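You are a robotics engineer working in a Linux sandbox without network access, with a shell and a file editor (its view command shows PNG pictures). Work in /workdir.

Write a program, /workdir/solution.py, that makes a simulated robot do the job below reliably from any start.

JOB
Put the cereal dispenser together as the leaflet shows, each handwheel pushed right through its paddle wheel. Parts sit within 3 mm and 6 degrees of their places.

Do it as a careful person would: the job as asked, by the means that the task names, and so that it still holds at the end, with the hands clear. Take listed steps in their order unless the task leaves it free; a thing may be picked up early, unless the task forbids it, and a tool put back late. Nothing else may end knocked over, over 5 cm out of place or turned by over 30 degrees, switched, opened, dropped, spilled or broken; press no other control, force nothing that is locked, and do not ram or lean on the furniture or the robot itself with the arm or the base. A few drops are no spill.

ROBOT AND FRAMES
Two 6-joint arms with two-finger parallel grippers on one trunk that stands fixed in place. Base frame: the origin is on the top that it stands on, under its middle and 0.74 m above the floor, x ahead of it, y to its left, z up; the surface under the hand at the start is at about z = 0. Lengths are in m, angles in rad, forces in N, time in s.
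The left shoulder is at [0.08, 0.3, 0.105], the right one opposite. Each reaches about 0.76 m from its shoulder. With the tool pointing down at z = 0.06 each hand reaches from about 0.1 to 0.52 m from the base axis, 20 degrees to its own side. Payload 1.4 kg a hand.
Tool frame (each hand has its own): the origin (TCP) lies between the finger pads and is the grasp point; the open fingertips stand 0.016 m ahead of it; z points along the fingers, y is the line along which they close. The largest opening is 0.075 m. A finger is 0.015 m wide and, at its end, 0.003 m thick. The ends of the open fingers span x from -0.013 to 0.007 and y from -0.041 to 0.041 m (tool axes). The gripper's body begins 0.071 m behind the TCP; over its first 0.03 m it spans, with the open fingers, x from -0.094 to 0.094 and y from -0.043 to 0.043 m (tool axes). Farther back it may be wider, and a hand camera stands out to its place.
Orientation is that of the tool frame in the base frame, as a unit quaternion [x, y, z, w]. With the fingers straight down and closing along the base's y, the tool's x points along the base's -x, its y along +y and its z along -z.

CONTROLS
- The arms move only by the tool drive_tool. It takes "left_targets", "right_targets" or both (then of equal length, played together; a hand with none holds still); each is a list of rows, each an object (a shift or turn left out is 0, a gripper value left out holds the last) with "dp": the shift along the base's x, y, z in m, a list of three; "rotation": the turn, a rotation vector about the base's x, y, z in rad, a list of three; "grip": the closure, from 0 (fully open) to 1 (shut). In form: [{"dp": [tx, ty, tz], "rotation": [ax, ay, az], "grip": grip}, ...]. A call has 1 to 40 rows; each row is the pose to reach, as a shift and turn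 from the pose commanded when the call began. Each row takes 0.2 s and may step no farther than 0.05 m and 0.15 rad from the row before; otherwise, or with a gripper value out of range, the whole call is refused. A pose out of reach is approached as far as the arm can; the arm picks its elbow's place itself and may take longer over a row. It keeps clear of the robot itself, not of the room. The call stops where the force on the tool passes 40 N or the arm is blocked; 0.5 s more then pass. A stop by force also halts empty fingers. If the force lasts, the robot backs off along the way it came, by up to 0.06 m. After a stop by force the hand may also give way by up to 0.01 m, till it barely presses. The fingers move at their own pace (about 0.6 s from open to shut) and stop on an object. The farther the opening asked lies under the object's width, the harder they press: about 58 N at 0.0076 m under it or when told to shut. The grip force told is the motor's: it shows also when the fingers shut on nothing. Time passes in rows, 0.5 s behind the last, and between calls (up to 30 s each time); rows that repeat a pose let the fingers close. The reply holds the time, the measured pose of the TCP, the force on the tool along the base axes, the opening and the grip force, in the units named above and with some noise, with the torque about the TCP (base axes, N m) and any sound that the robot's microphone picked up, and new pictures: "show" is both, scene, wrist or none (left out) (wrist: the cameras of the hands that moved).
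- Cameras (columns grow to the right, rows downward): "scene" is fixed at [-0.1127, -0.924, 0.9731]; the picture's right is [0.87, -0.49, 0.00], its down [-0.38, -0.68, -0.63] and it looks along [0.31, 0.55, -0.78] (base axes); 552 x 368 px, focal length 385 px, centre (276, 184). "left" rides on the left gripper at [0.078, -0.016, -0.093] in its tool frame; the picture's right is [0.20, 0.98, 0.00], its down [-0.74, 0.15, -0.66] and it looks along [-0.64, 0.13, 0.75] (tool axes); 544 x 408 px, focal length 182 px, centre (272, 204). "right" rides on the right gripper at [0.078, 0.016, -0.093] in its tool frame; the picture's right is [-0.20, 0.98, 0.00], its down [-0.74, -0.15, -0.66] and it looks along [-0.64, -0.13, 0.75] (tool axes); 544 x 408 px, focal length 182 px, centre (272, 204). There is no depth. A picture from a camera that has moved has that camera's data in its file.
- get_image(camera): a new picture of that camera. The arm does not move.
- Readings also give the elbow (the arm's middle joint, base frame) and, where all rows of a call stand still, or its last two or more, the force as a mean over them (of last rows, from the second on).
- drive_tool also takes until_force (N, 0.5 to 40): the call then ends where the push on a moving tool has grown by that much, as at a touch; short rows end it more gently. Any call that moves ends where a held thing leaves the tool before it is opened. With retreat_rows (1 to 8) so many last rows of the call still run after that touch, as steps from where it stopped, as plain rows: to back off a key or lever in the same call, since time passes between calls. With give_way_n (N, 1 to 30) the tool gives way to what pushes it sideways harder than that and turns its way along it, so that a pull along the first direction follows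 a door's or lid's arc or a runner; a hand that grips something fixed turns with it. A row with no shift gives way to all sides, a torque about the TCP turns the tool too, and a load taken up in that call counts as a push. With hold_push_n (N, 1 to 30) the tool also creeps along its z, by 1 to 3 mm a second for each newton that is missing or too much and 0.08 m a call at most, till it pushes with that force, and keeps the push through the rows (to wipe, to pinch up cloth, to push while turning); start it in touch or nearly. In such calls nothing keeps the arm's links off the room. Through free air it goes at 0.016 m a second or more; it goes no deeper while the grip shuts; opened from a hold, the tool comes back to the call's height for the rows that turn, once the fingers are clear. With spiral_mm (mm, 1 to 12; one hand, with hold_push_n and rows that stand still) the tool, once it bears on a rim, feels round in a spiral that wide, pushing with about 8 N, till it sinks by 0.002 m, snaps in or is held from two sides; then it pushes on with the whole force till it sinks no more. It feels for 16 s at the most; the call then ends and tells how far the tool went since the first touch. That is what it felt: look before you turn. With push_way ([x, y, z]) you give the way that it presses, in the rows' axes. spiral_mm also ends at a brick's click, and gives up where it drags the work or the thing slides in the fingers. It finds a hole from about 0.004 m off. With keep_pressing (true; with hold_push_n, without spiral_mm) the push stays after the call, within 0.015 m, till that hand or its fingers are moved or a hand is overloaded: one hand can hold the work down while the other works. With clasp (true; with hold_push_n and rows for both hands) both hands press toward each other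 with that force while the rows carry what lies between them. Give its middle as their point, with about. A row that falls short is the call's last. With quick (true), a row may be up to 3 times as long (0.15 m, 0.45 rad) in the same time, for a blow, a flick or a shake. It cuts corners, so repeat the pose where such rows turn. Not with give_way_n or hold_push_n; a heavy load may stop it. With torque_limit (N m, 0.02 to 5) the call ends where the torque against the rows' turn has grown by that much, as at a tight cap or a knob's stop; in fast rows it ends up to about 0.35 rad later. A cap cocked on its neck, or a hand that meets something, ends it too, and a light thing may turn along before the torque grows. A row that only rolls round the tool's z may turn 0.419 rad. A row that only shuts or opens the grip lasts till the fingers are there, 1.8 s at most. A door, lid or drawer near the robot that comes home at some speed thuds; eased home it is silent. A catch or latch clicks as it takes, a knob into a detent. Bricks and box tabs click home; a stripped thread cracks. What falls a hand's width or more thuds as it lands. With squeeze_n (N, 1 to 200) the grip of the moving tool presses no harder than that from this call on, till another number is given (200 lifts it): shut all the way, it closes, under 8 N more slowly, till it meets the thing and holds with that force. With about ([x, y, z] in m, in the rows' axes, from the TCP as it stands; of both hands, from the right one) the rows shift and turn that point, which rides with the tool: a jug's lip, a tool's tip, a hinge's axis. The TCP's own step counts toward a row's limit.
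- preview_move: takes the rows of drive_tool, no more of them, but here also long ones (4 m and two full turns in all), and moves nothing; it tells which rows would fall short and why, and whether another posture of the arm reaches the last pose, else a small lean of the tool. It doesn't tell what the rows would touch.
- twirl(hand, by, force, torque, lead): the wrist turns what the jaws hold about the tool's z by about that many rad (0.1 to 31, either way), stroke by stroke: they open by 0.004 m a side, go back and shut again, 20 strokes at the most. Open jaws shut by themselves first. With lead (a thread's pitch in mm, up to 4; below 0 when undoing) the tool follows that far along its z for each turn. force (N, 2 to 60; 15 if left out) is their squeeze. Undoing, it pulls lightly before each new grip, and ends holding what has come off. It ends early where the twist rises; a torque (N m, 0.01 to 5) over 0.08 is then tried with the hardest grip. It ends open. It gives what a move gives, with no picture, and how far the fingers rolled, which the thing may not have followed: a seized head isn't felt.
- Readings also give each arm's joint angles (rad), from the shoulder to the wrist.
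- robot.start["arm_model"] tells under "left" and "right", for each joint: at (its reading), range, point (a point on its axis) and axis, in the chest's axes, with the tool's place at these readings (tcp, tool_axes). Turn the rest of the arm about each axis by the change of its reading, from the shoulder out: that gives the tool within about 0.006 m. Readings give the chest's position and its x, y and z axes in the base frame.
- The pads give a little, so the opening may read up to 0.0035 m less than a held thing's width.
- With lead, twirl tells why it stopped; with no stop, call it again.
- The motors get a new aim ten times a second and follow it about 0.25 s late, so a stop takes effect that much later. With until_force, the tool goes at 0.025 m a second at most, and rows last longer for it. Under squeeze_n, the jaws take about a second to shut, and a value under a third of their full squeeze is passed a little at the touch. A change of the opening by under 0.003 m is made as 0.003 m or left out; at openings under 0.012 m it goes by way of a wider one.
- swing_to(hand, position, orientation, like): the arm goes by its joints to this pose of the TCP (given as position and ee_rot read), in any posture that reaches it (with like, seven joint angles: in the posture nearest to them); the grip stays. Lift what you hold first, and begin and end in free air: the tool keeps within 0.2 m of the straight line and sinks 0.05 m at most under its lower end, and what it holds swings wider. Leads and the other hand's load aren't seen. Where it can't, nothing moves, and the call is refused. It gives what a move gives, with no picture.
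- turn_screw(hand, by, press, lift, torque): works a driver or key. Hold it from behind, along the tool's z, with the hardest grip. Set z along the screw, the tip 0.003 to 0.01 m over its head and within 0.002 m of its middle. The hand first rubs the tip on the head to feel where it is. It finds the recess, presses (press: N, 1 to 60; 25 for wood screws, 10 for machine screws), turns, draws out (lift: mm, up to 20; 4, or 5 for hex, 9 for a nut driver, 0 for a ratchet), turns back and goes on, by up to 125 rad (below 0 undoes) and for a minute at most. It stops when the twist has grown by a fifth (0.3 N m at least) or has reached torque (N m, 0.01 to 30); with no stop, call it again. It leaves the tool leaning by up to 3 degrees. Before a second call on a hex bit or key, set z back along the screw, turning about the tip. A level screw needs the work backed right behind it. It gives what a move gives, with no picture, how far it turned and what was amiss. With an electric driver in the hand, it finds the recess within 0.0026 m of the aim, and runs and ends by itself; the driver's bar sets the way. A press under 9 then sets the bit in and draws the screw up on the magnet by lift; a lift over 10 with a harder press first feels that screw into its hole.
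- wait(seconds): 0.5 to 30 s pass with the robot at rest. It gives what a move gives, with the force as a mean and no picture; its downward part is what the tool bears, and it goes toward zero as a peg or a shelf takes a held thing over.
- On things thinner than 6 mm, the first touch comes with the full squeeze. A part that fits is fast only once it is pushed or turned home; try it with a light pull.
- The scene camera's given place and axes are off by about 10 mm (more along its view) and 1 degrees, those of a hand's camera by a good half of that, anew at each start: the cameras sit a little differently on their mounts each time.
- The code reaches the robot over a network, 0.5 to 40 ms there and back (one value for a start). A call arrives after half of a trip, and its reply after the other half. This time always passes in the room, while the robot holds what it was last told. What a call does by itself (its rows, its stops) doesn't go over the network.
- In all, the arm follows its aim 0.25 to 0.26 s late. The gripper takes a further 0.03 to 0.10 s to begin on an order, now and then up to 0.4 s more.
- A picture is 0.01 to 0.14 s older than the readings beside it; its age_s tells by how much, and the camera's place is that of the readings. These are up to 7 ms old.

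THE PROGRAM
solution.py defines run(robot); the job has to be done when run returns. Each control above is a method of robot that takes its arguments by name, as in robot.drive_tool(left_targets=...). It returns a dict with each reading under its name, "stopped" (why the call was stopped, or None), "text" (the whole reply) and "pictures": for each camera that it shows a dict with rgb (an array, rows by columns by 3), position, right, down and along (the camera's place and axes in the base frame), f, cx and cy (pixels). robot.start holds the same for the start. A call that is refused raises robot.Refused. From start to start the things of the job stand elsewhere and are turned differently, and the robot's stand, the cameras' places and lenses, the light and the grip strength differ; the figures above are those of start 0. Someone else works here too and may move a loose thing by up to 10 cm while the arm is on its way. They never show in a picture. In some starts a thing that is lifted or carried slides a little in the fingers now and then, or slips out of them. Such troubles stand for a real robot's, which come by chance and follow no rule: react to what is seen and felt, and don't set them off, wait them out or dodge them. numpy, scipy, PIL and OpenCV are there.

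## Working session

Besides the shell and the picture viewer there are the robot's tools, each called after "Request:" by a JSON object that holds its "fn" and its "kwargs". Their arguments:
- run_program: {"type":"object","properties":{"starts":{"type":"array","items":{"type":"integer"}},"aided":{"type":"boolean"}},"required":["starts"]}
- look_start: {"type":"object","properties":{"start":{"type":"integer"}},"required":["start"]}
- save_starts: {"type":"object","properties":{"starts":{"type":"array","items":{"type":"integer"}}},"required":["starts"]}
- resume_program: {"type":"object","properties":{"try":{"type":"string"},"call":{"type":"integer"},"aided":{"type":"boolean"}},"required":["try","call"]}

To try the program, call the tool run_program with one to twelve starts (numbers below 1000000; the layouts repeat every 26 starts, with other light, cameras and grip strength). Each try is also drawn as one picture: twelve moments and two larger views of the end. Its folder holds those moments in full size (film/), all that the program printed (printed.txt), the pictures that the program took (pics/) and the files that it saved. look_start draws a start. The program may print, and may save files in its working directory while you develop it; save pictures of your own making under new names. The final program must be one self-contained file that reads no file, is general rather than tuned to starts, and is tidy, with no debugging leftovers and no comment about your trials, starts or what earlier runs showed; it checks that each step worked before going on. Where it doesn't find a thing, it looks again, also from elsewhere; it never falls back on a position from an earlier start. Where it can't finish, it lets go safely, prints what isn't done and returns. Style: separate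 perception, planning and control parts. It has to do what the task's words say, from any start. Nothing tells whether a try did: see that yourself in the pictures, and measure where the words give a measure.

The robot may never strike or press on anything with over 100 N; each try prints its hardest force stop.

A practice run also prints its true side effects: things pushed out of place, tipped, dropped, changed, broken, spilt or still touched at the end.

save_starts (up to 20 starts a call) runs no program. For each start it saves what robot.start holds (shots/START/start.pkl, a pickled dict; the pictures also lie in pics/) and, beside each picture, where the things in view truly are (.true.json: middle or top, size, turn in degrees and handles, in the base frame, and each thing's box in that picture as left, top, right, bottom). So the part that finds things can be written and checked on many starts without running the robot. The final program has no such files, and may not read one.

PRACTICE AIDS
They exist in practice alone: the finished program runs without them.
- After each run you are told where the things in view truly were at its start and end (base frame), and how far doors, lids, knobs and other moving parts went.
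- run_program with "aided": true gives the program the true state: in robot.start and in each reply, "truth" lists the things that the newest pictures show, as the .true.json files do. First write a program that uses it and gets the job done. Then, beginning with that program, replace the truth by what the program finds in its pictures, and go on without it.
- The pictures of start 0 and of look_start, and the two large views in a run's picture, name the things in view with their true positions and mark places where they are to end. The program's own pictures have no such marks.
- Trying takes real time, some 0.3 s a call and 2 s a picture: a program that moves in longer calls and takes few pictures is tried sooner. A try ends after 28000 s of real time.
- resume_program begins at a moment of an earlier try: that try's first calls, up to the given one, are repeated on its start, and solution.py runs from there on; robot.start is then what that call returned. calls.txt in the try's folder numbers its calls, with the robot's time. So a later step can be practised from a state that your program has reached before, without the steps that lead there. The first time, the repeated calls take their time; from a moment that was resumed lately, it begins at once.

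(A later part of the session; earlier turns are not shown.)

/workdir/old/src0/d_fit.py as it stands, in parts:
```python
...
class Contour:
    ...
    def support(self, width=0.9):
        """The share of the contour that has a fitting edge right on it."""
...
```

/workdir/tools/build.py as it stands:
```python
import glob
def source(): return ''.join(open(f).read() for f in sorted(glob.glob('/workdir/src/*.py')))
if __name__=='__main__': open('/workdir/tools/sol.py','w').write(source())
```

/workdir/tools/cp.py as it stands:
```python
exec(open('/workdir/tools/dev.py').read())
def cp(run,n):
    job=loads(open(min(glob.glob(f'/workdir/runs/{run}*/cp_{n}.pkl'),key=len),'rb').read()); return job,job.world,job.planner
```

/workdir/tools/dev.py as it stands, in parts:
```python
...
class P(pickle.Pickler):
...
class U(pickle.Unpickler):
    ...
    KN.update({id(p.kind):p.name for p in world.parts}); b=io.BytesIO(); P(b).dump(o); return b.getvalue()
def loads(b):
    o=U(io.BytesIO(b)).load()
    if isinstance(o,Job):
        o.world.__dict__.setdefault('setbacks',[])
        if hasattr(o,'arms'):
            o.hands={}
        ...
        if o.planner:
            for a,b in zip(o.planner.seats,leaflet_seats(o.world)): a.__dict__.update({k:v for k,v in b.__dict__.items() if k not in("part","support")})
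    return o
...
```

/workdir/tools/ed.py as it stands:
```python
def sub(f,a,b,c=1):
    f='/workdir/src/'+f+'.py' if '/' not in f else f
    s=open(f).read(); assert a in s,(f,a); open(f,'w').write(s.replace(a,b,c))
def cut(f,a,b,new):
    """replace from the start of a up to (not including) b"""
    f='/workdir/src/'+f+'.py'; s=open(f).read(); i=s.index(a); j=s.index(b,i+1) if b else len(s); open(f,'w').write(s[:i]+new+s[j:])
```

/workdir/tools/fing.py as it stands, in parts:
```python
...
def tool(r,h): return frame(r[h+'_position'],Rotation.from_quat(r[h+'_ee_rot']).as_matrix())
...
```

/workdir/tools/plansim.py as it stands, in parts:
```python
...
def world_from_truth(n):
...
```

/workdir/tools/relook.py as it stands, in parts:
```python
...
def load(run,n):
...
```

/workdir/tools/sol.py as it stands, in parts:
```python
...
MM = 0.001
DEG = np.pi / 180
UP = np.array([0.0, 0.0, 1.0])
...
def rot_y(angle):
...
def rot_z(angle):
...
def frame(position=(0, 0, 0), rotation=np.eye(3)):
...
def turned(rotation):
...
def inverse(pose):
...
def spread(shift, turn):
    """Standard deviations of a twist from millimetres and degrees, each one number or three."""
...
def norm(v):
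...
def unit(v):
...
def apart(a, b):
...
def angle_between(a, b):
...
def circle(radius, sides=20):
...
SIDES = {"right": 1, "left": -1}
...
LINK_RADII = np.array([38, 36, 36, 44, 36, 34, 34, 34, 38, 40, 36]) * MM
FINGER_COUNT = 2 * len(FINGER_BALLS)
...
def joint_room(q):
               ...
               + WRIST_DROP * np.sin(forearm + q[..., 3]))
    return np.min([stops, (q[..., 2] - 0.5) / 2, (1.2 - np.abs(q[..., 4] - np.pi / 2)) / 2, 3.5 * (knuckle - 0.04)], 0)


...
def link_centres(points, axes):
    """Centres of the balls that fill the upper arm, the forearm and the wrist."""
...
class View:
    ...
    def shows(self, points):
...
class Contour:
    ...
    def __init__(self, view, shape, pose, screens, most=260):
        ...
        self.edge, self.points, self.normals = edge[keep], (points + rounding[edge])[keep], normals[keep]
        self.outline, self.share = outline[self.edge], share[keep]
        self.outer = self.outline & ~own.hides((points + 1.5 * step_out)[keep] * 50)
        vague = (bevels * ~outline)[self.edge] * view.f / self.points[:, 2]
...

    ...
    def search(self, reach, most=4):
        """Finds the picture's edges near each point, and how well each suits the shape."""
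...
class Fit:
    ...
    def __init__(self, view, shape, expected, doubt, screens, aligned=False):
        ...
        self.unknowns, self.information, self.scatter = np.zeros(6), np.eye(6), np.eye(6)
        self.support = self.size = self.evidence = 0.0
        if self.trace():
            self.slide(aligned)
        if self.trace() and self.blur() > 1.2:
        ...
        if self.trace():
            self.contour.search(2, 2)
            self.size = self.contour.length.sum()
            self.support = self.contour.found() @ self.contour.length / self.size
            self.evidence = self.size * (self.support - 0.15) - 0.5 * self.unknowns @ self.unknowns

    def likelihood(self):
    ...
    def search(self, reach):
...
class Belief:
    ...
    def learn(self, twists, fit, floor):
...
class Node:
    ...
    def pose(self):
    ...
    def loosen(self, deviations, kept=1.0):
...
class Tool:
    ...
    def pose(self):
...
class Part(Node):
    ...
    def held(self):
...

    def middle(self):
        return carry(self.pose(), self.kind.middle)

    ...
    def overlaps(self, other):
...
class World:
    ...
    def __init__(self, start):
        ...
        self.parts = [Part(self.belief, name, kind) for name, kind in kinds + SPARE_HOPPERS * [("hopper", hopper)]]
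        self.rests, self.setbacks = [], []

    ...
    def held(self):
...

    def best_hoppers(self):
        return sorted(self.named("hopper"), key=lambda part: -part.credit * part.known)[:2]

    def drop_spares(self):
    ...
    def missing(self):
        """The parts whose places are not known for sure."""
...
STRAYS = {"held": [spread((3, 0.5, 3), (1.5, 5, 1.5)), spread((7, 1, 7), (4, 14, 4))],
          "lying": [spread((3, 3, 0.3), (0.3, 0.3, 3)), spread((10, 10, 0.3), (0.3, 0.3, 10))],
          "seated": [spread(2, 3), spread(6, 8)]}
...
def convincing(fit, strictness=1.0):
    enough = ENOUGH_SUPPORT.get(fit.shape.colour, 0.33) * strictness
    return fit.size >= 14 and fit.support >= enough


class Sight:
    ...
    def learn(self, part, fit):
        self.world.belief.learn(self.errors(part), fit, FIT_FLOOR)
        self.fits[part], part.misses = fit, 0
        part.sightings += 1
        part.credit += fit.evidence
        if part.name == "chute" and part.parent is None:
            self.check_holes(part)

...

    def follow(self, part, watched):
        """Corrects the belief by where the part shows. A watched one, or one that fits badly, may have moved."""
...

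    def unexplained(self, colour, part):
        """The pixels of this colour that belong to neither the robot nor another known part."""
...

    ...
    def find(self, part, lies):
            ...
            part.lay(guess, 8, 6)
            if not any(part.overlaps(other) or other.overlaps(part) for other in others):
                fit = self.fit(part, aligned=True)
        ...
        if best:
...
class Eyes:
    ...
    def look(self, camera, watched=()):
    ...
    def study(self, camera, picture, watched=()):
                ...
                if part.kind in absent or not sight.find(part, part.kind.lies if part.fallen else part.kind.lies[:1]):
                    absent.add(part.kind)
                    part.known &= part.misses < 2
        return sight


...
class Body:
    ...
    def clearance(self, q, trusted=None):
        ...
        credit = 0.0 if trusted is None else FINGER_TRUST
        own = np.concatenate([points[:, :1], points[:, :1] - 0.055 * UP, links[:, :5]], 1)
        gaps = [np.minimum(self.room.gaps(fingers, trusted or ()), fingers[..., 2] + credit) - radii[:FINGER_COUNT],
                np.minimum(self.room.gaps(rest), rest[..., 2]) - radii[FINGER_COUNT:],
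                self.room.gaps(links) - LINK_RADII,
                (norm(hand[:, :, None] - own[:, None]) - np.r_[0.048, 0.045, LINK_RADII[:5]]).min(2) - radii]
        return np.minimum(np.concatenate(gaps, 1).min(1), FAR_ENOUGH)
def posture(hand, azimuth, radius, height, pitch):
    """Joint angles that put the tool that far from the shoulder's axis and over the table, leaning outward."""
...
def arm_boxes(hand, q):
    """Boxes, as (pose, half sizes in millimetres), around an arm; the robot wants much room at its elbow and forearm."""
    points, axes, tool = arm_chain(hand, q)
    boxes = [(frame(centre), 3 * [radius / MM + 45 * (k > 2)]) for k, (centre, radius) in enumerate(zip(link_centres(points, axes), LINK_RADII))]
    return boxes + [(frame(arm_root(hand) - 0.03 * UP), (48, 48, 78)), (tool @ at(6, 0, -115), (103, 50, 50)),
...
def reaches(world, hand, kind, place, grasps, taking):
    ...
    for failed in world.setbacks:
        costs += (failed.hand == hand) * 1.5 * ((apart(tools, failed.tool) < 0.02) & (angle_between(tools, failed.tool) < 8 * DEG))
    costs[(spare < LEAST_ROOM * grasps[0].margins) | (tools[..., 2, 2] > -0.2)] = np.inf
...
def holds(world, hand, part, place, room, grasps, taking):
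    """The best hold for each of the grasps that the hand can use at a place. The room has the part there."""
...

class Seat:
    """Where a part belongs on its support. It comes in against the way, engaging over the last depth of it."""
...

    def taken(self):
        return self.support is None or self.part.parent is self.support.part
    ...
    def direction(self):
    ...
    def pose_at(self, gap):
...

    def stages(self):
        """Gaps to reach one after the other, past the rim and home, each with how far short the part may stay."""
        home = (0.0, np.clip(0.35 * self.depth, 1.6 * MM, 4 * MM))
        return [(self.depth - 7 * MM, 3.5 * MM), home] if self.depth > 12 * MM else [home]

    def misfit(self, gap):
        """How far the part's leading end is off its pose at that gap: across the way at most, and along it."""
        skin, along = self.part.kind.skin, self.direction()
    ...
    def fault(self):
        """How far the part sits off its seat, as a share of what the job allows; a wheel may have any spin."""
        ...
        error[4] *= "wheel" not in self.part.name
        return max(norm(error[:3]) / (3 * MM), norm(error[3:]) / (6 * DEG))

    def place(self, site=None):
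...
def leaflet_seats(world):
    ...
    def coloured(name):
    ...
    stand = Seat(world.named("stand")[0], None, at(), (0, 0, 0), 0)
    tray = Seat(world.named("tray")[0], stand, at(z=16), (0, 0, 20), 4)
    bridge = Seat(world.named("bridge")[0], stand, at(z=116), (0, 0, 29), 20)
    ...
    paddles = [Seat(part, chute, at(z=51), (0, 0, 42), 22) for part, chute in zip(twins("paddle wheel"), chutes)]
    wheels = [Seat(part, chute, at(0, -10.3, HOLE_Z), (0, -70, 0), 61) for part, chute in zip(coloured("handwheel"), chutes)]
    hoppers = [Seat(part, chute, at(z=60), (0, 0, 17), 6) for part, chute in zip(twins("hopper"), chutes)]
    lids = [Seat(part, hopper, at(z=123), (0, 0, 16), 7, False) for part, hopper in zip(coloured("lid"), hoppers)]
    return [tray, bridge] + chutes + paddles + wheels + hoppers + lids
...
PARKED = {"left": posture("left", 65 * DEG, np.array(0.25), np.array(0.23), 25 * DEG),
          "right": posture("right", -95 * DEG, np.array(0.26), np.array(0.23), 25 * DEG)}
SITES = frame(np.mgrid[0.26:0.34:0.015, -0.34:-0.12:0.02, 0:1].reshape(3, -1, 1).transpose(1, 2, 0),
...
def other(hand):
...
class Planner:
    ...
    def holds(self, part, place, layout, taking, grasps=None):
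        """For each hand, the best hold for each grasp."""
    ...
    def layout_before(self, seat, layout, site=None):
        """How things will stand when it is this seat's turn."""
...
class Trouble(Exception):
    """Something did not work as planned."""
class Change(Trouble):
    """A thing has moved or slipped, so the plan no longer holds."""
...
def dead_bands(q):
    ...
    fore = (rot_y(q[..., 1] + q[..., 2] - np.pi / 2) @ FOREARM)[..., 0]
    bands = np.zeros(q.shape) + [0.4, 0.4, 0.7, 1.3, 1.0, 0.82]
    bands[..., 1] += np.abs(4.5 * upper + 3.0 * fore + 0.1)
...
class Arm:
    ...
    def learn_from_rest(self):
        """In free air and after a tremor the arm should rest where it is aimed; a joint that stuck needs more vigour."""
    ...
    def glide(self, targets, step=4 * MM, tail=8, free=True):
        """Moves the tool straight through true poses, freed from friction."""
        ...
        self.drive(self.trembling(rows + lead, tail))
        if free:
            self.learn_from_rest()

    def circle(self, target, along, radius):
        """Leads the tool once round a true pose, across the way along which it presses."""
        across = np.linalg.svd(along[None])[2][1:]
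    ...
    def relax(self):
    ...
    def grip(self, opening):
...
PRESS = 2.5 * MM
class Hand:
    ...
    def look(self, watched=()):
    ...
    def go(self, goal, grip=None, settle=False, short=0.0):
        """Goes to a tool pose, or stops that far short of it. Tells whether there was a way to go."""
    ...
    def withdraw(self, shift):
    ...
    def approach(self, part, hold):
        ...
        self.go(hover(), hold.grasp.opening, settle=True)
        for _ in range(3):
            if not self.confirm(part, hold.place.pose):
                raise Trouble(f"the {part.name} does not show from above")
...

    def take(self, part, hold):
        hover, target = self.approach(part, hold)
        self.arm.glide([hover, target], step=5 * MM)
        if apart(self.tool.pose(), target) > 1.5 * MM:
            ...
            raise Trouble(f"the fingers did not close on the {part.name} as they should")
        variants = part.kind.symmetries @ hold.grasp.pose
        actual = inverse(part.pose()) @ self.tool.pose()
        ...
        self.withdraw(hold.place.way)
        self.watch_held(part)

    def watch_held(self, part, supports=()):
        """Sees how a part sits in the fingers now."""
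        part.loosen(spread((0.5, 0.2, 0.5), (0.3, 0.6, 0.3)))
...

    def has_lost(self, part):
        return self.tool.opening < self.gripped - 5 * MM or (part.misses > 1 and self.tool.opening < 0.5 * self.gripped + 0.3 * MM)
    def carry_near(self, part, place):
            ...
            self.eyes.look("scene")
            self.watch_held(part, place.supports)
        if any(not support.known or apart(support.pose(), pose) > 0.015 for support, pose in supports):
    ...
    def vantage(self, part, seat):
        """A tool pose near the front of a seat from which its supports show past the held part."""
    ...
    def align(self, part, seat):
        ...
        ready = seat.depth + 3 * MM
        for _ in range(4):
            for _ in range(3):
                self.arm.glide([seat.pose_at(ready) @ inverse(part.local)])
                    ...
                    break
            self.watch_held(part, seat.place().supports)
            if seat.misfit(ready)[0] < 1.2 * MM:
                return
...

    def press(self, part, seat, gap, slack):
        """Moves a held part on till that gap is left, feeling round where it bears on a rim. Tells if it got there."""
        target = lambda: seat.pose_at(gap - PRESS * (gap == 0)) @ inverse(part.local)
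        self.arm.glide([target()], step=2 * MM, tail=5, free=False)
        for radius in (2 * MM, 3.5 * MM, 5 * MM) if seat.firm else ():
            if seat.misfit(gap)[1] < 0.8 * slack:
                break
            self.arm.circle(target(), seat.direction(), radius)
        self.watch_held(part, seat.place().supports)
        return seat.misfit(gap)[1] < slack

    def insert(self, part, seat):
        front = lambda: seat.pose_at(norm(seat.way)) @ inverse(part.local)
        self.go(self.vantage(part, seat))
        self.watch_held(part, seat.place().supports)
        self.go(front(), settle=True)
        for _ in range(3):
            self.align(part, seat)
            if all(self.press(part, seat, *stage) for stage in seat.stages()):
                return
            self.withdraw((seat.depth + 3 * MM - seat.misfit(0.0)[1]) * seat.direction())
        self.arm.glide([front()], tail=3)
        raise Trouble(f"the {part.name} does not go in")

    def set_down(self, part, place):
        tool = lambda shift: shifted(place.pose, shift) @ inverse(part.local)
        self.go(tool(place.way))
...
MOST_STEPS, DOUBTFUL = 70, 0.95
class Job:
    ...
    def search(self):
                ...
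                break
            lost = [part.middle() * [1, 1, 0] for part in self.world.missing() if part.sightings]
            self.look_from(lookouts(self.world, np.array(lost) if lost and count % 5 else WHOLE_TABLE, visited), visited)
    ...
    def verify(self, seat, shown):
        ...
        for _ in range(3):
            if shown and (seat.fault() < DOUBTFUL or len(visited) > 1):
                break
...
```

Request:
{"fn": "run_program", "kwargs": {"starts": [5,0,2], "aided": true}}

```text
start 5: the program ran to its end; ended at 288 s after 82 calls; force stops 0; side effects: none; picture: runs/028_start5/film.png
truly, at the start (base frame, m): dispenser stand middle [0.236, -0.309, 0.065], turned -87.0 degrees; crumb tray middle [0.203, -0.764, 0.01], turned 6.0 degrees; dispenser bridge middle [0.209, 0.175, 0.006], turned 1.0 degrees; dispenser chute middle [0.119, -0.108, 0.033], turned -125.0 degrees; paddle wheel middle [0.244, -0.086, 0.019], turned -96.0 degrees; orange handwheel middle [0.217, 0.062, 0.017], turned -90.0 degrees; cereal hopper middle [0.371, -0.084, 0.065], turned -76.0 degrees; orange hopper lid middle [0.377, 0.045, 0.016], turned -96.0 degrees; dispenser chute middle [0.101, -0.439, 0.033], turned -98.0 degrees; paddle wheel middle [0.183, -0.498, 0.019], turned -114.0 degrees; green handwheel middle [0.217, -0.662, 0.017], turned -90.0 degrees; cereal hopper middle [0.458, -0.467, 0.065], turned -66.0 degrees; green hopper lid middle [0.344, -0.624, 0.016], turned -104.0 degrees; dispenser leaflet middle [0.591, 0.028, 0.133], turned -85.0 degrees; card deck middle [0.585, 0.62, 0.01], turned -83.0 degrees
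truly, at the end (base frame, m): dispenser stand middle [0.236, -0.309, 0.065], turned -87.0 degrees; crumb tray middle [0.203, -0.764, 0.01], turned 6.0 degrees; dispenser bridge middle [0.209, 0.175, 0.006], turned 1.0 degrees; dispenser chute middle [0.119, -0.108, 0.033], turned -125.0 degrees; paddle wheel middle [0.244, -0.086, 0.019], turned -96.0 degrees; cereal hopper middle [0.371, -0.084, 0.065], turned -76.0 degrees; orange hopper lid middle [0.377, 0.045, 0.016], turned -96.0 degrees; dispenser chute middle [0.101, -0.439, 0.033], turned -98.0 degrees; paddle wheel middle [0.183, -0.498, 0.019], turned -114.0 degrees; green handwheel middle [0.217, -0.662, 0.017], turned -90.0 degrees; cereal hopper middle [0.458, -0.467, 0.065], turned -66.0 degrees; green hopper lid middle [0.344, -0.624, 0.016], turned -104.0 degrees
skip 0.2 0.24 0
skip 0.3 0.22 0
skip 0.38 0.21 0
skip 0.22 0.3 25
skip 0.36 0.3 25
skip 0.45 0.26 25
l [-20. -14.  76.  68.  90.   0.] band [0.38 0.86 1.3  1.62 0.92 0.81] model [0.78 1.1  1.3 ] mid [-0.   0.3 -0. ]
l [-60.  12.  62.  56.  90.   0.] band [0.38 1.49 1.36 1.64 0.95 0.78] model [1.41 1.16 1.3 ] mid [ 0.3  0.4 -0.2]
l [-60.  35.  42.  54.  90.   0.] band [0.48 1.78 0.85 1.52 0.98 0.86] model [1.85 1.17 1.3 ] mid [ 0.9 -0.8  0.7]
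l [-20. -31. 122.   8.  90.   0.] band [0.3  0.78 1.17 1.38 0.54 0.91] model [0.63 1.22 1.3 ] mid [ 0.2  0.1 -0.1]
l [-60.  -9. 115.  -6.  90.   0.] band [0.43 1.3  1.47 1.6  0.76 0.88] model [1.07 1.23 1.3 ] mid [0.2 0.3 0.1]
l [-60.  -9. 115.  -6.  90. -86.] band [0.4  1.21 1.47 1.72 0.67 0.89] model [1.07 1.23 1.3 ] mid [ 0.1  0.4 -0.1]
l [-60.  13.  97. -10.  90. -86.] band [0.46 1.47 1.14 1.33 0.85 0.84] model [1.52 1.23 1.3 ] mid [0.4 0.2 0. ]
l [-60.  29.  75.  -4.  90. -86.] band [0.36 1.79 1.34 1.71 0.76 0.84] model [1.84 1.23 1.3 ] mid [0.2 0.2 0.2]
l [-20. -21. 148. -47.  90. -86.] band [0.27 0.8  1.18 1.48 0.49 0.89] model [0.76 1.19 1.3 ] mid [0.2 0.2 0.1]
skip 0.2 0.24 0
skip 0.3 0.22 0
skip 0.38 0.21 0
skip 0.22 0.3 25
skip 0.36 0.3 25
skip 0.45 0.26 25
r [-60. -14.  76.  68.  90.   0.] band [0.38 1.08 1.51 1.74 0.85 0.61] model [0.78 1.1  1.3 ] mid [ 0.3 -0.1  0.3]
r [-60.  12.  62.  56.  90.   0.] band [0.32 1.33 1.15 1.34 0.86 0.69] model [1.41 1.16 1.3 ] mid [ 0.1  0.4 -0.1]
r [-60.  35.  42.  54.  90.   0.] band [0.5  2.03 1.73 1.98 1.16 0.81] model [1.85 1.17 1.3 ] mid [0.1 0.2 0.1]
r [-60. -31. 122.   8.  90.   0.] band [0.51 0.95 1.71 1.88 0.96 0.89] model [0.63 1.22 1.3 ] mid [0.1 0.1 0.2]
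r [-60.  -9. 115.  -6.  90.   0.] band [0.48 1.12 1.43 1.72 0.96 0.85] model [1.07 1.23 1.3 ] mid [0.1 0.2 0.1]
r [-60.  -9. 115.  -6.  90. -86.] band [0.4  1.08 1.37 1.72 0.94 0.89] model [1.07 1.23 1.3 ] mid [0.1 0.2 0. ]
r [-60.  13.  97. -10.  90. -86.] band [0.43 1.39 1.2  1.55 0.89 0.91] model [1.52 1.23 1.3 ] mid [ 0.4  0.2 -0.1]
r [-60.  29.  75.  -4.  90. -86.] band [0.46 1.8  1.58 1.76 1.08 0.82] model [1.84 1.23 1.3 ] mid [ 0.3 -0.1  0.3]
r [-60. -21. 148. -47.  90. -86.] band [0.28 1.02 1.35 1.36 0.83 0.87] model [0.76 1.19 1.3 ] mid [0.1 0.2 0.1]

start 0: the program ran to its end; ended at 288 s after 82 calls; force stops 0; side effects: none; picture: runs/028_start0/film.png
truly, at the start (base frame, m): dispenser stand middle [0.274, -0.309, 0.065], turned -90.0 degrees; crumb tray middle [0.34, -0.752, 0.01], turned 3.0 degrees; dispenser bridge middle [0.278, 0.175, 0.006], turned -12.0 degrees; dispenser chute middle [0.095, -0.132, 0.033], turned -93.0 degrees; paddle wheel middle [0.121, -0.037, 0.019], turned -99.0 degrees; orange handwheel middle [0.217, 0.062, 0.017], turned -90.0 degrees; cereal hopper middle [0.371, -0.089, 0.065], turned -103.0 degrees; orange hopper lid middle [0.34, 0.041, 0.016], turned -88.0 degrees; dispenser chute middle [0.136, -0.48, 0.033], turned -67.0 degrees; paddle wheel middle [0.18, -0.593, 0.019], turned -53.0 degrees; green handwheel middle [0.217, -0.662, 0.017], turned -90.0 degrees; cereal hopper middle [0.436, -0.412, 0.065], turned -97.0 degrees; green hopper lid middle [0.396, -0.609, 0.016], turned -84.0 degrees; dispenser leaflet middle [0.581, 0.105, 0.133], turned -86.0 degrees; card deck middle [0.585, 0.62, 0.01], turned -83.0 degrees
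truly, at the end (base frame, m): dispenser stand middle [0.274, -0.309, 0.065], turned -90.0 degrees; crumb tray middle [0.34, -0.752, 0.01], turned 3.0 degrees; dispenser bridge middle [0.278, 0.175, 0.006], turned -12.0 degrees; dispenser chute middle [0.095, -0.132, 0.033], turned -93.0 degrees; cereal hopper middle [0.371, -0.089, 0.065], turned -103.0 degrees; orange hopper lid middle [0.34, 0.041, 0.016], turned -88.0 degrees; dispenser chute middle [0.136, -0.48, 0.033], turned -67.0 degrees; paddle wheel middle [0.18, -0.593, 0.019], turned -53.0 degrees; green handwheel middle [0.217, -0.662, 0.017], turned -90.0 degrees; cereal hopper middle [0.436, -0.412, 0.065], turned -97.0 degrees; green hopper lid middle [0.396, -0.609, 0.016], turned -84.0 degrees
skip 0.2 0.24 0
skip 0.3 0.22 0
skip 0.38 0.21 0
skip 0.22 0.3 25
skip 0.36 0.3 25
skip 0.45 0.26 25
l [-20. -14.  76.  68.  90.   0.] band [0.3  0.76 0.89 1.28 0.67 0.54] model [0.78 1.1  1.3 ] mid [0.2 0.1 0.1]
l [-60.  12.  62.  56.  90.   0.] band [0.42 1.43 1.07 1.42 0.93 0.69] model [1.41 1.16 1.3 ] mid [0.4 0.1 0.1]
l [-60.  35.  42.  54.  90.   0.] band [0.34 1.73 0.95 1.22 0.91 0.7 ] model [1.85 1.17 1.3 ] mid [ 0.5 -0.1  0.4]
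l [-20. -31. 122.   8.  90.   0.] band [0.2  0.82 1.31 1.66 0.51 0.54] model [0.63 1.22 1.3 ] mid [0.2 0.2 0. ]
l [-60.  -9. 115.  -6.  90.   0.] band [0.32 1.07 1.07 1.34 0.64 0.66] model [1.07 1.23 1.3 ] mid [0.2 0.  0.4]
l [-60.  -9. 115.  -6.  90. -86.] band [0.34 1.24 1.27 1.31 0.7  0.7 ] model [1.07 1.23 1.3 ] mid [0.2 0.3 0. ]
l [-60.  13.  97. -10.  90. -86.] band [0.29 1.74 1.48 1.66 0.64 0.67] model [1.52 1.23 1.3 ] mid [ 0.3  0.4 -0.2]
l [-60.  29.  75.  -4.  90. -86.] band [0.32 1.68 1.33 1.7  0.72 0.76] model [1.84 1.23 1.3 ] mid [ 0.6 -0.   0. ]
l [-20. -21. 148. -47.  90. -86.] band [0.33 1.02 1.17 1.29 0.69 0.71] model [0.76 1.19 1.3 ] mid [ 0.3  0.3 -0.2]
skip 0.2 0.24 0
skip 0.3 0.22 0
skip 0.38 0.21 0
skip 0.22 0.3 25
skip 0.36 0.3 25
skip 0.45 0.26 25
r [-60. -14.  76.  68.  90.   0.] band [0.5  0.74 1.03 1.38 1.02 0.6 ] model [0.78 1.1  1.3 ] mid [-0.2  0.5 -0.3]
r [-60.  12.  62.  56.  90.   0.] band [0.41 1.53 1.23 1.49 1.   0.77] model [1.41 1.16 1.3 ] mid [-0.1  0.7 -0.5]
r [-60.  35.  42.  54.  90.   0.] band [0.4  1.79 1.38 1.47 0.95 0.88] model [1.85 1.17 1.3 ] mid [-0.3  1.4 -0.7]
r [-60. -31. 122.   8.  90.   0.] band [0.5  0.65 1.13 1.35 0.98 0.62] model [0.63 1.22 1.3 ] mid [ 0.1  0.3 -0.2]
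r [-60.  -9. 115.  -6.  90.   0.] band [0.34 1.09 1.17 1.48 0.7  0.62] model [1.07 1.23 1.3 ] mid [ 0.1  0.3 -0.1]
r [-60.  -9. 115.  -6.  90. -86.] band [0.35 1.03 1.14 1.34 0.81 0.83] model [1.07 1.23 1.3 ] mid [ 0.1  0.3 -0. ]
r [-60.  13.  97. -10.  90. -86.] band [0.47 1.41 1.05 1.28 0.94 0.56] model [1.52 1.23 1.3 ] mid [0.2 0.2 0. ]
r [-60.  29.  75.  -4.  90. -86.] band [0.36 1.79 1.3  1.4  0.88 0.75] model [1.84 1.23 1.3 ] mid [ 0.2  0.4 -0.2]
r [-60. -21. 148. -47.  90. -86.] band [0.57 0.76 1.18 1.52 0.99 0.6 ] model [0.76 1.19 1.3 ] mid [ 0.2  0.2 -0. ]

start 2: the program ran to its end; ended at 287 s after 82 calls; force stops 0; side effects: none; picture: runs/028_start2/film.png
truly, at the start (base frame, m): dispenser stand middle [0.222, -0.207, 0.065], turned -90.0 degrees; crumb tray middle [0.249, -0.678, 0.01], turned 18.0 degrees; dispenser bridge middle [0.322, 0.276, 0.006], turned 7.0 degrees; dispenser chute middle [0.099, -0.047, 0.033], turned -71.0 degrees; paddle wheel middle [0.268, 0.072, 0.019], turned -74.0 degrees; orange handwheel middle [0.217, 0.162, 0.017], turned -90.0 degrees; cereal hopper middle [0.362, -0.082, 0.065], turned -74.0 degrees; orange hopper lid middle [0.37, 0.087, 0.016], turned -91.0 degrees; dispenser chute middle [0.179, -0.405, 0.033], turned -105.0 degrees; paddle wheel middle [0.139, -0.49, 0.019], turned -68.0 degrees; green handwheel middle [0.217, -0.562, 0.017], turned -90.0 degrees; cereal hopper middle [0.382, -0.385, 0.065], turned -123.0 degrees; green hopper lid middle [0.33, -0.542, 0.016], turned -90.0 degrees; dispenser leaflet middle [0.596, 0.16, 0.133], turned -92.0 degrees
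truly, at the end (base frame, m): dispenser stand middle [0.222, -0.207, 0.065], turned -90.0 degrees; crumb tray middle [0.249, -0.678, 0.01], turned 18.0 degrees; dispenser bridge middle [0.322, 0.276, 0.006], turned 7.0 degrees; dispenser chute middle [0.099, -0.047, 0.033], turned -71.0 degrees; paddle wheel middle [0.268, 0.072, 0.019], turned -74.0 degrees; orange handwheel middle [0.217, 0.162, 0.017], turned -90.0 degrees; cereal hopper middle [0.362, -0.082, 0.065], turned -74.0 degrees; orange hopper lid middle [0.37, 0.087, 0.016], turned -91.0 degrees; cereal hopper middle [0.382, -0.385, 0.065], turned -123.0 degrees; green hopper lid middle [0.33, -0.542, 0.016], turned -90.0 degrees
skip 0.2 0.24 0
skip 0.3 0.22 0
skip 0.38 0.21 0
skip 0.22 0.3 25
skip 0.36 0.3 25
skip 0.45 0.26 25
l [-20. -14.  76.  68.  90.   0.] band [0.45 0.6  0.9  1.46 1.17 0.68] model [0.78 1.1  1.3 ] mid [ 0.2 -0.   0.2]
l [-60.  12.  62.  56.  90.   0.] band [0.3  1.58 1.36 1.8  0.99 0.57] model [1.41 1.16 1.3 ] mid [ 0.2  0.2 -0.1]
l [-60.  35.  42.  54.  90.   0.] band [0.4  1.5  0.68 1.22 1.19 0.65] model [1.85 1.17 1.3 ] mid [0.3 0.3 0. ]
l [-20. -31. 122.   8.  90.   0.] band [0.54 0.73 1.3  1.83 1.29 0.75] model [0.63 1.22 1.3 ] mid [0.1 0.2 0.1]
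l [-60.  -9. 115.  -6.  90.   0.] band [0.47 1.04 1.08 1.39 1.22 0.62] model [1.07 1.23 1.3 ] mid [ 0.1  0.4 -0. ]
l [-60.  -9. 115.  -6.  90. -86.] band [0.51 1.19 1.25 1.63 1.3  0.56] model [1.07 1.23 1.3 ] mid [ 0.2  0.3 -0.1]
l [-60.  13.  97. -10.  90. -86.] band [0.41 1.55 1.13 1.34 1.12 0.66] model [1.52 1.23 1.3 ] mid [0.1 0.3 0.1]
l [-60.  29.  75.  -4.  90. -86.] band [0.22 1.7  1.2  1.59 0.9  0.75] model [1.84 1.23 1.3 ] mid [0.2 0.2 0.1]
l [-20. -21. 148. -47.  90. -86.] band [0.55 0.98 1.28 1.48 1.21 0.71] model [0.76 1.19 1.3 ] mid [0.1 0.3 0.2]
skip 0.2 0.24 0
skip 0.3 0.22 0
skip 0.38 0.21 0
skip 0.22 0.3 25
skip 0.36 0.3 25
skip 0.45 0.26 25
r [-60. -14.  76.  68.  90.   0.] band [0.38 0.76 1.06 1.37 1.1  0.53] model [0.78 1.1  1.3 ] mid [ 0.2 -0.   0.2]
r [-60.  12.  62.  56.  90.   0.] band [0.34 1.4  1.04 1.22 1.16 0.6 ] model [1.41 1.16 1.3 ] mid [0.4 0.  0.2]
r [-60.  35.  42.  54.  90.   0.] band [0.34 2.01 1.44 1.53 1.09 0.65] model [1.85 1.17 1.3 ] mid [ 0.3 -0.   0.2]
r [-60. -31. 122.   8.  90.   0.] band [0.33 0.72 1.25 1.35 1.09 0.81] model [0.63 1.22 1.3 ] mid [0.3 0.1 0. ]
r [-60.  -9. 115.  -6.  90.   0.] band [0.49 1.14 1.48 1.57 1.43 0.64] model [1.07 1.23 1.3 ] mid [0.1 0.3 0. ]
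r [-60.  -9. 115.  -6.  90. -86.] band [0.41 1.14 1.25 1.44 1.23 0.56] model [1.07 1.23 1.3 ] mid [0.2 0.  0.1]
r [-60.  13.  97. -10.  90. -86.] band [0.43 1.6  1.32 1.39 1.3  0.67] model [1.52 1.23 1.3 ] mid [ 0.2  0.3 -0. ]
r [-60.  29.  75.  -4.  90. -86.] band [0.29 1.79 1.15 1.33 1.15 0.7 ] model [1.84 1.23 1.3 ] mid [ 0.2  0.2 -0. ]
r [-60. -21. 148. -47.  90. -86.] band [0.35 0.91 1.22 1.18 1.18 0.56] model [0.76 1.19 1.3 ] mid [0.1 0.1 0.3]
```

```bash
cd /workdir && export OMP_NUM_THREADS=1 OPENBLAS_NUM_THREADS=1 && cp -r src old/src027 && cat > /tmp/e.py <<'E'
exec(open('/workdir/tools/ed.py').read())
# A
sub('e_fit','''        self.outline, self.share = outline[self.edge], share[keep]
''','''        self.outline, self.directions = outline[self.edge], unit(shape.edges[self.edge, 1] - shape.edges[self.edge, 0])
''')
sub('e_fit','''        self.support = self.size = self.evidence = 0.0
''','''        self.support = self.size = self.evidence = 0.0
        self.unproven = []
''')
sub('e_fit','''            self.contour.search(2, 2)
            self.size = self.contour.length.sum()
            self.support = self.contour.found() @ self.contour.length / self.size
            self.evidence = self.size * (self.support - 0.15) - 0.5 * self.unknowns @ self.unknowns
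''','''            self.judge()

    def judge(self):
        """Rates the result. One of the shape's axes is unproven if the edges that run across it are not found."""
        self.contour.search(2, 2)
        found, lengths = self.contour.found(), self.contour.length
        self.size = lengths.sum()
        self.support = found @ lengths / self.size
        self.evidence = self.size * (self.support - 0.15) - 0.5 * self.unknowns @ self.unknowns
        across = (1 - self.contour.directions ** 2) * lengths[:, None]
        self.unproven = list(np.eye(3)[(across.sum(0) >= 10) & (found @ across < 0.4 * self.support * across.sum(0))])
''')
sub('g_sight','return fit.size >= 14 and fit.support >= enough','return fit.size >= 14 and fit.support >= enough and not fit.unproven')
cut('g_sight','    def follow(self, part, watched):','    def unexplained','''    def strays(self, part, fit):
        """Ways in which a part may have moved: its pose against its parent, the doubt of that, and how unlikely it is."""
        here, (near, far) = part.local, STRAYS["held" if part.held() else "seated" if part.parent else "lying"]
        found = [(here, near, 1), (here, far, 2)]
        if part.held() and not convincing(fit):
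            found += [(turned(rot_y(angle * DEG)) @ here, far, 3) for angle in (-50, -25, 25, 50)]
        if not part.seated() and fit.support > 0.2:
            slides = [here @ frame(axis * slide * MM) for axis in fit.unproven for slide in range(-90, 91, 12)]
            fixed = 1 if part.held() else 2
            found += [(pose, near, 2) for pose in slides if abs(pose[fixed, 3] - here[fixed, 3]) < 0.2 * apart(pose, here)]
        return found

    def track_stray(self, part, fit):
        """Takes the part to have moved if that suits the picture clearly better."""
        best, least = (part.local, np.zeros(6)), max(fit.evidence, 0) * (0.8 if fit.unproven else 1)
        for part.local, stray, unlikely in self.strays(part, fit):
            moved = self.fit(part, stray)
            evidence = (moved.evidence - 3 * unlikely) / (1 + 0.12 * unlikely)
            if convincing(moved, 1.15) and moved.size > 30 and evidence > least:
                best, least = (part.local, stray), evidence
        part.local = best[0]
        part.loosen(best[1])
        return self.fit(part) if best[1].any() else fit

    def follow(self, part, watched):
        """Corrects the belief by where the part shows. A watched one, or a loose one that fits badly, may have moved."""
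        fit = self.fit(part)
        plain, poor = fit.size > 40 and fit.contour.share_seen > 0.45, not convincing(fit, 1.15)
        if (watched and (poor or not part.kind.shape.clear)) if part.seated() else (watched or plain and poor):
            fit = self.track_stray(part, fit)
        if convincing(fit):
            self.learn(part, fit)
        elif plain:
            part.misses += 1
            part.credit -= 0.2 * fit.size
        return fit

''')
sub('f_world','''    def middle(self):''','''    def seated(self):
        return isinstance(self.parent, Part)

    def middle(self):''')
# phantoms
sub('g_sight','''        self.fits[part], part.misses = fit, 0
        part.sightings += 1
        part.credit += fit.evidence
''','''        self.fits[part] = fit
        part.credit += fit.evidence
        if self.tool:
            part.misses, part.sightings = 0, part.sightings + 1
''')
sub('g_sight','''            if not any(part.overlaps(other) or other.overlaps(part) for other in others):''',
'''            mistaken = not self.tool and any(kind is part.kind and apart(pose, guess) < 0.04 for kind, pose in self.world.bare_spots)
            if not mistaken and not any(part.overlaps(other) or other.overlaps(part) for other in others):''')
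sub('g_sight','''                    absent.add(part.kind)
                    part.known &= part.misses < 2
''','''                    absent.add(part.kind)
                    if part.known and part.misses > 1 and sight.tool:
                        self.world.forget(part)
''')
sub('f_world','self.rests, self.setbacks = [], []','self.rests, self.setbacks, self.bare_spots = [], [], []')
sub('f_world','''    def best_hoppers(self):''','''    def forget(self, part):
        """Notes that a hand's camera has not found a part where it was believed to lie."""
        part.known = False
        self.bare_spots.append((part.kind, part.pose()))

    def best_hoppers(self):''')
sub('p_job','for part in self.world.missing() if part.sightings]','for part in self.world.missing() if part.pose()[:2, 3].any()]')
# E
sub('j_room','''        own = np.concatenate([points[:, :1], points[:, :1] - 0.055 * UP, links[:, :5]], 1)
''','''        own = np.concatenate([points[:, :2], points[:, :1] - 0.055 * UP, links[:, :5]], 1)
        own_radii = np.tile(np.r_[0.048, 0.042, 0.048, LINK_RADII[:5]], (len(radii), 1))
        own_radii[:FINGER_COUNT, 1:3] += 0.016
''')
sub('j_room','np.r_[0.048, 0.045, LINK_RADII[:5]]).min(2)','own_radii).min(2)')
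sub('j_room','''the robot wants much room at its elbow and forearm."""''','''the robot wants much room at its links."""''')
sub('j_room','''3 * [radius / MM + 45 * (k > 2)]) for k, (centre, radius) in enumerate(zip(link_centres(points, axes), LINK_RADII))]''',
'''3 * [radius / MM + 45 - 15 * (k < 3)]) for k, (centre, radius) in enumerate(zip(link_centres(points, axes), LINK_RADII))]''')
sub('c_arm','(q[..., 2] - 0.5) / 2','(q[..., 2] - 0.72) / 2')
sub('k_plan','''        costs += (failed.hand == hand) * 1.5 * ((apart(tools, failed.tool) < 0.02) & (angle_between(tools, failed.tool) < 8 * DEG))''',
'''        unlike = (apart(tools, failed.tool) / 0.03) ** 2 + (angle_between(tools, failed.tool) / (20 * DEG)) ** 2
        costs += (failed.hand == hand) * 1.8 * np.exp(-unlike)''')
# C
sub('m_control','''        if free:
            self.learn_from_rest()
''','''        if free:
            if apart(self.tool.pose(), poses[-1]) > 6 * MM and norm(self.reply[self.hand + "_contact_force"]) > 12:
                raise Trouble(f"the {self.hand} hand has met something")
            self.learn_from_rest()
''')
sub('m_control','[0.4, 0.4, 0.7, 1.3, 1.0, 0.82]','[0.4, 0.45, 0.75, 1.42, 1.0, 0.78]')
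E
python3 /tmp/e.py && grep -n "\.share\b" src/* tools/*.py | head; python3 tools/build.py; cat > /tmp/a.py <<'E'
exec(open('/workdir/tools/cp.py').read())
print({h:(q/DEG).round() for h,q in PARKED.items()})
for r in (.3,.33,.36): print(r,(posture("right", -95 * DEG, np.array(r), np.array(0.23), 25 * DEG)/DEG).round())
E
python3 /tmp/a.py; X="CHECKPOINT|glide" N=24 tools/lg 027_start7 358 372;  X="CHECKPOINT|glide" N=24 tools/lg 027_start20 392 405
```

```text
tools/ba.py:41:            cols=[np.sum(sl[:,:3]*((DE[dn[i]][c.edge,0]*(1-c.share[:,None])+DE[dn[i]][c.edge,1]*c.share[:,None])@c.pose[:3,:3].T),1) for i in idx]
tools/fing.py:53:                s2=hand({**FD,key:FD[key]+.05},gap,g['h']); E=s2.edges[c.edge]; p=carry(P,E[:,0]+c.share[:,None]*(E[:,1]-E[:,0]))
tools/refine.py:33:                e=(s2.edges-s.edges)[c.edge]; mv=((1-c.share[:,None])*e[:,0]+c.share[:,None]*e[:,1])@R.T+(s2.bevels-s.bevels)[c.edge,None]*rd
tools/refine2.py:37:                e=(s2.edges-s.edges)[c.edge]; mv=((1-c.share[:,None])*e[:,0]+c.share[:,None]*e[:,1])@R.T+(s2.bevels-s.bevels)[c.edge,None]*rd
tools/sol.py:655:        self.outline, self.share = outline[self.edge], share[keep]
{'left': array([-65., -13.,  93.,  76.,  90.,   0.]), 'right': array([-95., -11.,  91.,  75.,  90.,  -0.])}
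0.3 [-95.  -3.  84.  74.  90.  -0.]
0.33 [-95.   3.  78.  74.  90.  -0.]
0.36 [-95.  10.  70.  75.  90.  -0.]
/workdir/runs/027_start7
358 695 misfit@54 1.7 0.6 [ 0.4 -0.6 -1.6 -0.1 0. -0.1]
359 695 look right st 0.47/456 br 0.56/110 ch 0.45/59 grha 0.45/47
359 695 misfit@54 1.0 0.9 [ 0.2 -0.9 -0.9 0. -0.1 -0.3]
360 703 misfit@0 0.7 4.8 [-0.6 -4.8 0.7 -0.6 0.4 0. ]
361 707 circle 0.002 F [-3.0, -0.2, 1.1]
361 707 misfit@0 1.5 4.6 [-1.4 -4.5 0.8 -0.9 0.4 -0. ]
362 710 circle 0.0035 F [0.0, -0.5, 3.8]
362 710 misfit@0 1.4 4.4 [-1.5 -4.4 0.8 -1. 0.1 -0.1]
363 714 circle 0.005 F [-2.6, 1.9, 0.9]
364 714 look right st 0.44/523 br 0.50/229 ch 0.41/95 grha 0.46/40
364 714 misfit@0 3.6 3.3 [ 0.3 -3. -1.3 -3.1 0.9 0.3]
366 716 grip 47 -> 47.5
368 718 look right grha 0.72/51
368 718 verify grha True 1.18
370 723 look right grha 0.69/65
372 726 look right grha 0.55/96
372 726 TROUBLE the green handwheel does not sit right T [ 58.9 -13.2 157. ] yaw -1 tilt 92 z [0.134, 0.179] bel [-0. 1. 1.] st [0.268, -0.13]
/workdir/runs/027_start20
392 728 look right st 0.42/345 br 0.61/226 ch 0.42/75 grha 0.38/50
392 728 misfit@64 0.5 -2.0 [0. 2. 0.4 0. 0.1 0. ]
393 731 misfit@54 1.7 3.4 [-0. -3.4 -1.4 -0.5 -0. -0. ]
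394 735 circle 0.002 F [0.0, 2.1, -0.5]
394 735 misfit@54 0.6 1.6 [ 0.1 -1.6 -0.4 -0.1 -0.1 -0.3]
395 735 look right st 0.43/367 br 0.60/243 ch 0.40/78 grha 0.39/46
395 735 misfit@54 0.1 1.1 [-0.1 -1.2 0.1 0. -0.1 -0.2]
396 743 misfit@0 2.2 2.5 [ 1.9 -2.5 -0.3 -0.5 -0.4 -0.2]
397 743 look right st 0.49/391 br 0.61/304 ch 0.41/94 grha 0.34/39
397 743 misfit@0 2.1 2.9 [ 1.7 -2.8 -0.2 -0.8 -0.4 -0.3]
399 745 grip 47 -> 47.5
401 748 look right grha 0.67/54
401 748 verify grha True 1.19
403 753 look right grha 0.67/62
405 757 look right grha 0.58/67
405 757 TROUBLE the green handwheel does not sit right T [ 61. -13. 157.] yaw 0 tilt 92 z [0.134, 0.179] bel [-1. -0. 1.] st [0.28, -0.342]
```

```bash
cd /workdir && export OMP_NUM_THREADS=1 OPENBLAS_NUM_THREADS=1 && cat > /tmp/e.py <<'E'
exec(open('/workdir/tools/ed.py').read())
cut('k_plan','class Seat:','    def taken(self):','''GENTLY, WIDELY, FIRMLY = ((2, 2.5), (3.5, 2.5), (5, 2.5)), ((3, 2.5), (5, 2.5), (7.5, 2.5)), ((2, 5), (3.5, 8), (5, 11))


class Seat:
    """Where a part belongs on its support. It comes in against the way, engaging over the last depth of it.

    Till it is snug, the hand feels round in circles, each with a radius and an aim beyond the seat. All is in millimetres.
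    """

    def __init__(self, part, support, local, way, depth, feels=GENTLY, snug=3.0):
        self.part, self.support, self.local = part, support, local
        self.way, self.depth, self.feels, self.snug = np.array(way) * MM, depth * MM, np.array(feels) * MM, snug * MM
        self.shallow = depth < 10
        self.play = spread((1, 1, 0.4), (0.4, 15 if "wheel" in part.name else 0.4, 0.07 / part.kind.radius))

''')
cut('k_plan','    def stages(self):','    def misfit','''    def stages(self):
        """Gaps to reach one after the other, past the rim and home, each with how far short the part may stay."""
        if self.shallow:
            return [(0.0, max(0.35 * self.depth, 1.6 * MM))]
        return [(self.depth - 7 * MM, 3.5 * MM), (0.0, 4 * MM)]

''')
sub('k_plan','''        return max(norm(error[:3]) / (3 * MM), norm(error[3:]) / (6 * DEG))''',
'''        perched = self.misfit(0.0)[1] / (0.5 * self.depth) if self.shallow else 0.0
        return max(norm(error[:3]) / (3 * MM), norm(error[3:]) / (6 * DEG), perched)''')
sub('k_plan','(0, 0, 20), 4)','(0, 0, 20), 4, WIDELY, -9)')
sub('k_plan','(0, -70, 0), 61) for part, chute in zip(coloured("handwheel"), chutes)]','(0, -70, 0), 61, FIRMLY, 0.5)\n              for part, chute in zip(coloured("handwheel"), chutes)]')
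sub('k_plan','(0, 0, 17), 6)','(0, 0, 17), 6, snug=1.7)')
sub('k_plan','(0, 0, 16), 7, False)','(0, 0, 16), 7, ())')
sub('k_plan','''posture("right", -95 * DEG, np.array(0.26), np.array(0.23), 25 * DEG)''','''posture("right", -95 * DEG, np.array(0.3), np.array(0.23), 25 * DEG)''')
cut('n_handle','    def press(self','    def set_down','''    def press(self, part, seat, gap, slack):
        """Moves a held part on till that gap is left, feeling round where it bears on a rim. Tells if it got there."""
        target = lambda beyond: seat.pose_at(gap or -beyond) @ inverse(part.local)
        self.arm.glide([target(PRESS)], step=2 * MM, tail=5, free=False)
        for radius, beyond in seat.feels:
            if seat.misfit(gap)[1] < (0.8 * slack if gap else seat.snug):
                break
            self.arm.circle(target(beyond), seat.direction(), radius)
        self.watch_held(part)
        return seat.misfit(gap)[1] < slack

    def insert(self, part, seat):
        front, supports = lambda: seat.pose_at(norm(seat.way)) @ inverse(part.local), seat.place().supports
        self.go(self.vantage(part, seat))
        if not set(supports) & set(self.watch_held(part, supports[-1:])):
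            raise Trouble(f"the place for the {part.name} does not show")
        self.go(front(), settle=True)
        for _ in range(3):
            self.align(part, seat)
            if all(self.press(part, seat, *stage) for stage in seat.stages()):
                return
            self.withdraw((seat.depth + 3 * MM - seat.misfit(0.0)[1]) * seat.direction())
        self.arm.glide([front()], tail=3)
        raise Trouble(f"the {part.name} does not go in")

''')
sub('n_handle','''            self.watch_held(part, seat.place().supports)
            if seat.misfit(ready)[0] < 1.2 * MM:''','''            self.watch_held(part)
            if part.misses > 1:
                raise Trouble(f"it does not show how the {part.name} sits in the fingers")
            if seat.misfit(ready)[0] < 1.2 * MM:''')
sub('n_handle','''            for _ in range(3):
                self.arm.glide([seat.pose_at(ready)''','''            for _ in range(4):
                self.arm.glide([seat.pose_at(ready)''')
cut('n_handle','    def watch_held','    def has_lost','''    def watch_held(self, part, others=()):
        """Sees how a part sits in the fingers now, and whether some others have moved. Tells what showed."""
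        part.loosen(spread((0.5, 0.2, 0.5), (0.3, 0.6, 0.3)))
        sight = self.look([part, *others])
        if part.misses == 1:
            sight = self.look([part, *others])
        if self.has_lost(part):
            raise Change(f"the {part.name} has slipped out of the fingers")
        return sight.fits

''')
sub('n_handle','self.watch_held(part, place.supports)','self.watch_held(part, place.supports[-1:])')
cut('n_handle','        self.arm.glide([hover, target], step=5 * MM)','        variants = part','''        try:
            self.close_on(part, hover, target, hold.grasp)
        except Trouble:
            self.arm.relax()
            self.arm.grip(hold.grasp.opening)
            self.withdraw(hover[:3, 3] - self.tool.pose()[:3, 3])
            raise
''')
sub('n_handle','''    def take(self, part, hold):''','''    def close_on(self, part, hover, target, grasp):
        self.arm.glide([hover, target], step=5 * MM)
        if apart(self.tool.pose(), target) > 1.5 * MM:
            self.arm.glide([target])
        self.arm.grip(0.0)
        if abs(self.tool.opening + 1.2 * MM - grasp.width) > 4 * MM:
            raise Trouble(f"the fingers did not close on the {part.name} as they should")

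    def take(self, part, hold):''')
sub('p_job','''            if shown and (seat.fault() < DOUBTFUL or len(visited) > 1):''','''            if shown and len(visited) >= (2 if seat.fault() > DOUBTFUL else seat.shallow):''')
sub('tools/dev.py','''            for a,b in zip(o.planner.seats''','''            o.world.__dict__.setdefault('bare_spots',[])
            for a,b in zip(o.planner.seats''')
sub('tools/dev.py',"def loads(b):\n    o=U(io.BytesIO(b)).load()\n","def loads(b):\n    o=U(io.BytesIO(b)).load()\n    if isinstance(o,tuple): o[0].__dict__.setdefault('bare_spots',[])\n")
E
python3 /tmp/e.py && python3 tools/build.py && cat > /tmp/site.py <<'E'
exec(open('/workdir/tools/plansim.py').read().split("if __name__")[0])
W=world_from_truth(0); W.drop_spares(); P=Planner(W); W.rests=[]
for yaw in [float(a) for a in sys.argv[1:]] or [-90]:
  for x in (.25,.27,.29,.31,.33,.35):
    row=[]
    for y in (-.34,-.3,-.26,-.22,-.18,-.14,-.1):
        site=frame((x,y,0),rot_z(yaw*DEG)); s=''; tot=0
        for seat in P.seats:
            f=P.holds(seat.part,seat.place(site),P.layout_before(seat,{},site),False)
            c,h=min([(hd.cost,h) for h in SIDES for hd in f[h].values()]+[(9,'x')]); tot+=c
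            s+='-' if c<1 else ('%d'%c if h=='right' else 'abcdefghi'[int(c)-1])
        row.append('%s %4.1f'%(s,tot))
    print(x,' | '.join(row))
E
python3 /tmp/site.py -90 -98 -82
```

```text
0.25 -2---1i2-21- 22.7 | -i----ii12-- 35.4 | -2--1--i---1 19.0 | -1--1--i11-1 19.1 | ----1--ia1-- 17.9 | ----11------  9.2 | ----21---1-- 10.7
0.27 -2----a1-1-- 11.9 | -2-----2---- 10.9 | -2-----i---- 17.1 | -1-----i---- 16.5 | ----1--a1---  9.7 | ----1-------  8.4 | ----1-------  8.9
0.29 -1-----1----  9.2 | -2-----1----  8.9 | -1-----2----  9.6 | -1-----1----  8.9 | -------1----  8.1 | ----1-------  8.4 | ----1-------  8.6
0.31 -1----------  7.9 | -1----------  8.2 | -1-----1----  8.6 | ------------  7.8 | ------------  7.4 | ------------  7.9 | ----1-------  8.6
0.33 -1----------  7.5 | -1----------  7.8 | -1----------  7.4 | ------------  7.1 | ------------  7.0 | ------------  7.5 | ----1-------  8.6
0.35 -1----------  7.5 | -1----------  7.9 | -1----------  7.1 | ------------  6.9 | ------------  7.0 | ------------  7.4 | ----1-------  8.5
0.25 -i----b2-2-- 23.0 | -i--1--i-1-1 26.4 | -1--1--i21-1 20.7 | ----11-ii2-1 28.4 | ----21-c11-1 14.7 | ----21-a-i-- 19.4 | ----i2---i-- 25.4
0.27 -2-----2---- 10.5 | -2-----i---- 17.4 | -1-----i---- 17.0 | ----1--i2--- 18.4 | ----1--a1--- 10.5 | ----21-a-1-- 11.1 | ----b1---i-- 18.8
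0.29 -1-----1----  8.8 | -1-----2----  9.9 | -1-----2----  9.7 | -------a----  9.2 | ----1--a1---  9.9 | ----1-------  9.3 | ----b1---1-- 11.4
0.31 -1----------  8.1 | -1-----1----  8.9 | -1-----1----  8.3 | ------------  7.9 | ----1--a----  8.6 | ----1-------  8.8 | ----2------- 10.3
0.33 -1----------  7.9 | -1----------  7.6 | ------------  7.4 | ------------  7.3 | ------------  8.0 | ----1-------  8.8 | ----2------- 10.2
0.35 -1----------  7.9 | -1----------  7.1 | ------------  7.1 | ------------  7.1 | ------------  7.6 | ----1-------  8.7 | ----2-----1- 10.3
0.25 -1---1i1131- 23.7 | -i---1i2121- 30.3 | -i-----i-1-- 25.4 | -1-----i---- 17.3 | -1--1--i---- 16.6 | ----1--a----  8.2 | ----1-------  7.9
0.27 -1----i--2-- 19.4 | -2----b1-1-- 13.4 | -2-----2---- 10.3 | -1-----2---- 10.2 | -1-----1----  8.9 | -------a----  7.8 | ----1-------  7.9
0.29 -1----2--1-- 10.8 | -1-----1----  9.3 | -1-----1----  8.7 | -1-----1----  8.9 | -------1----  7.8 | ------------  7.2 | ------------  7.6
0.31 -1----1-----  9.1 | -1----------  8.0 | -1----------  8.0 | -1----------  7.7 | ------------  7.0 | ------------  6.9 | ------------  7.3
0.33 ------------  7.7 | -1----------  7.5 | -1----------  7.7 | -1----------  7.0 | ------------  6.9 | ------------  6.9 | ------------  7.2
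0.35 ------------  7.4 | -1----------  7.4 | -1----------  7.8 | -1----------  7.1 | -1----------  6.7 | ------------  7.0 | ------------  7.4
```

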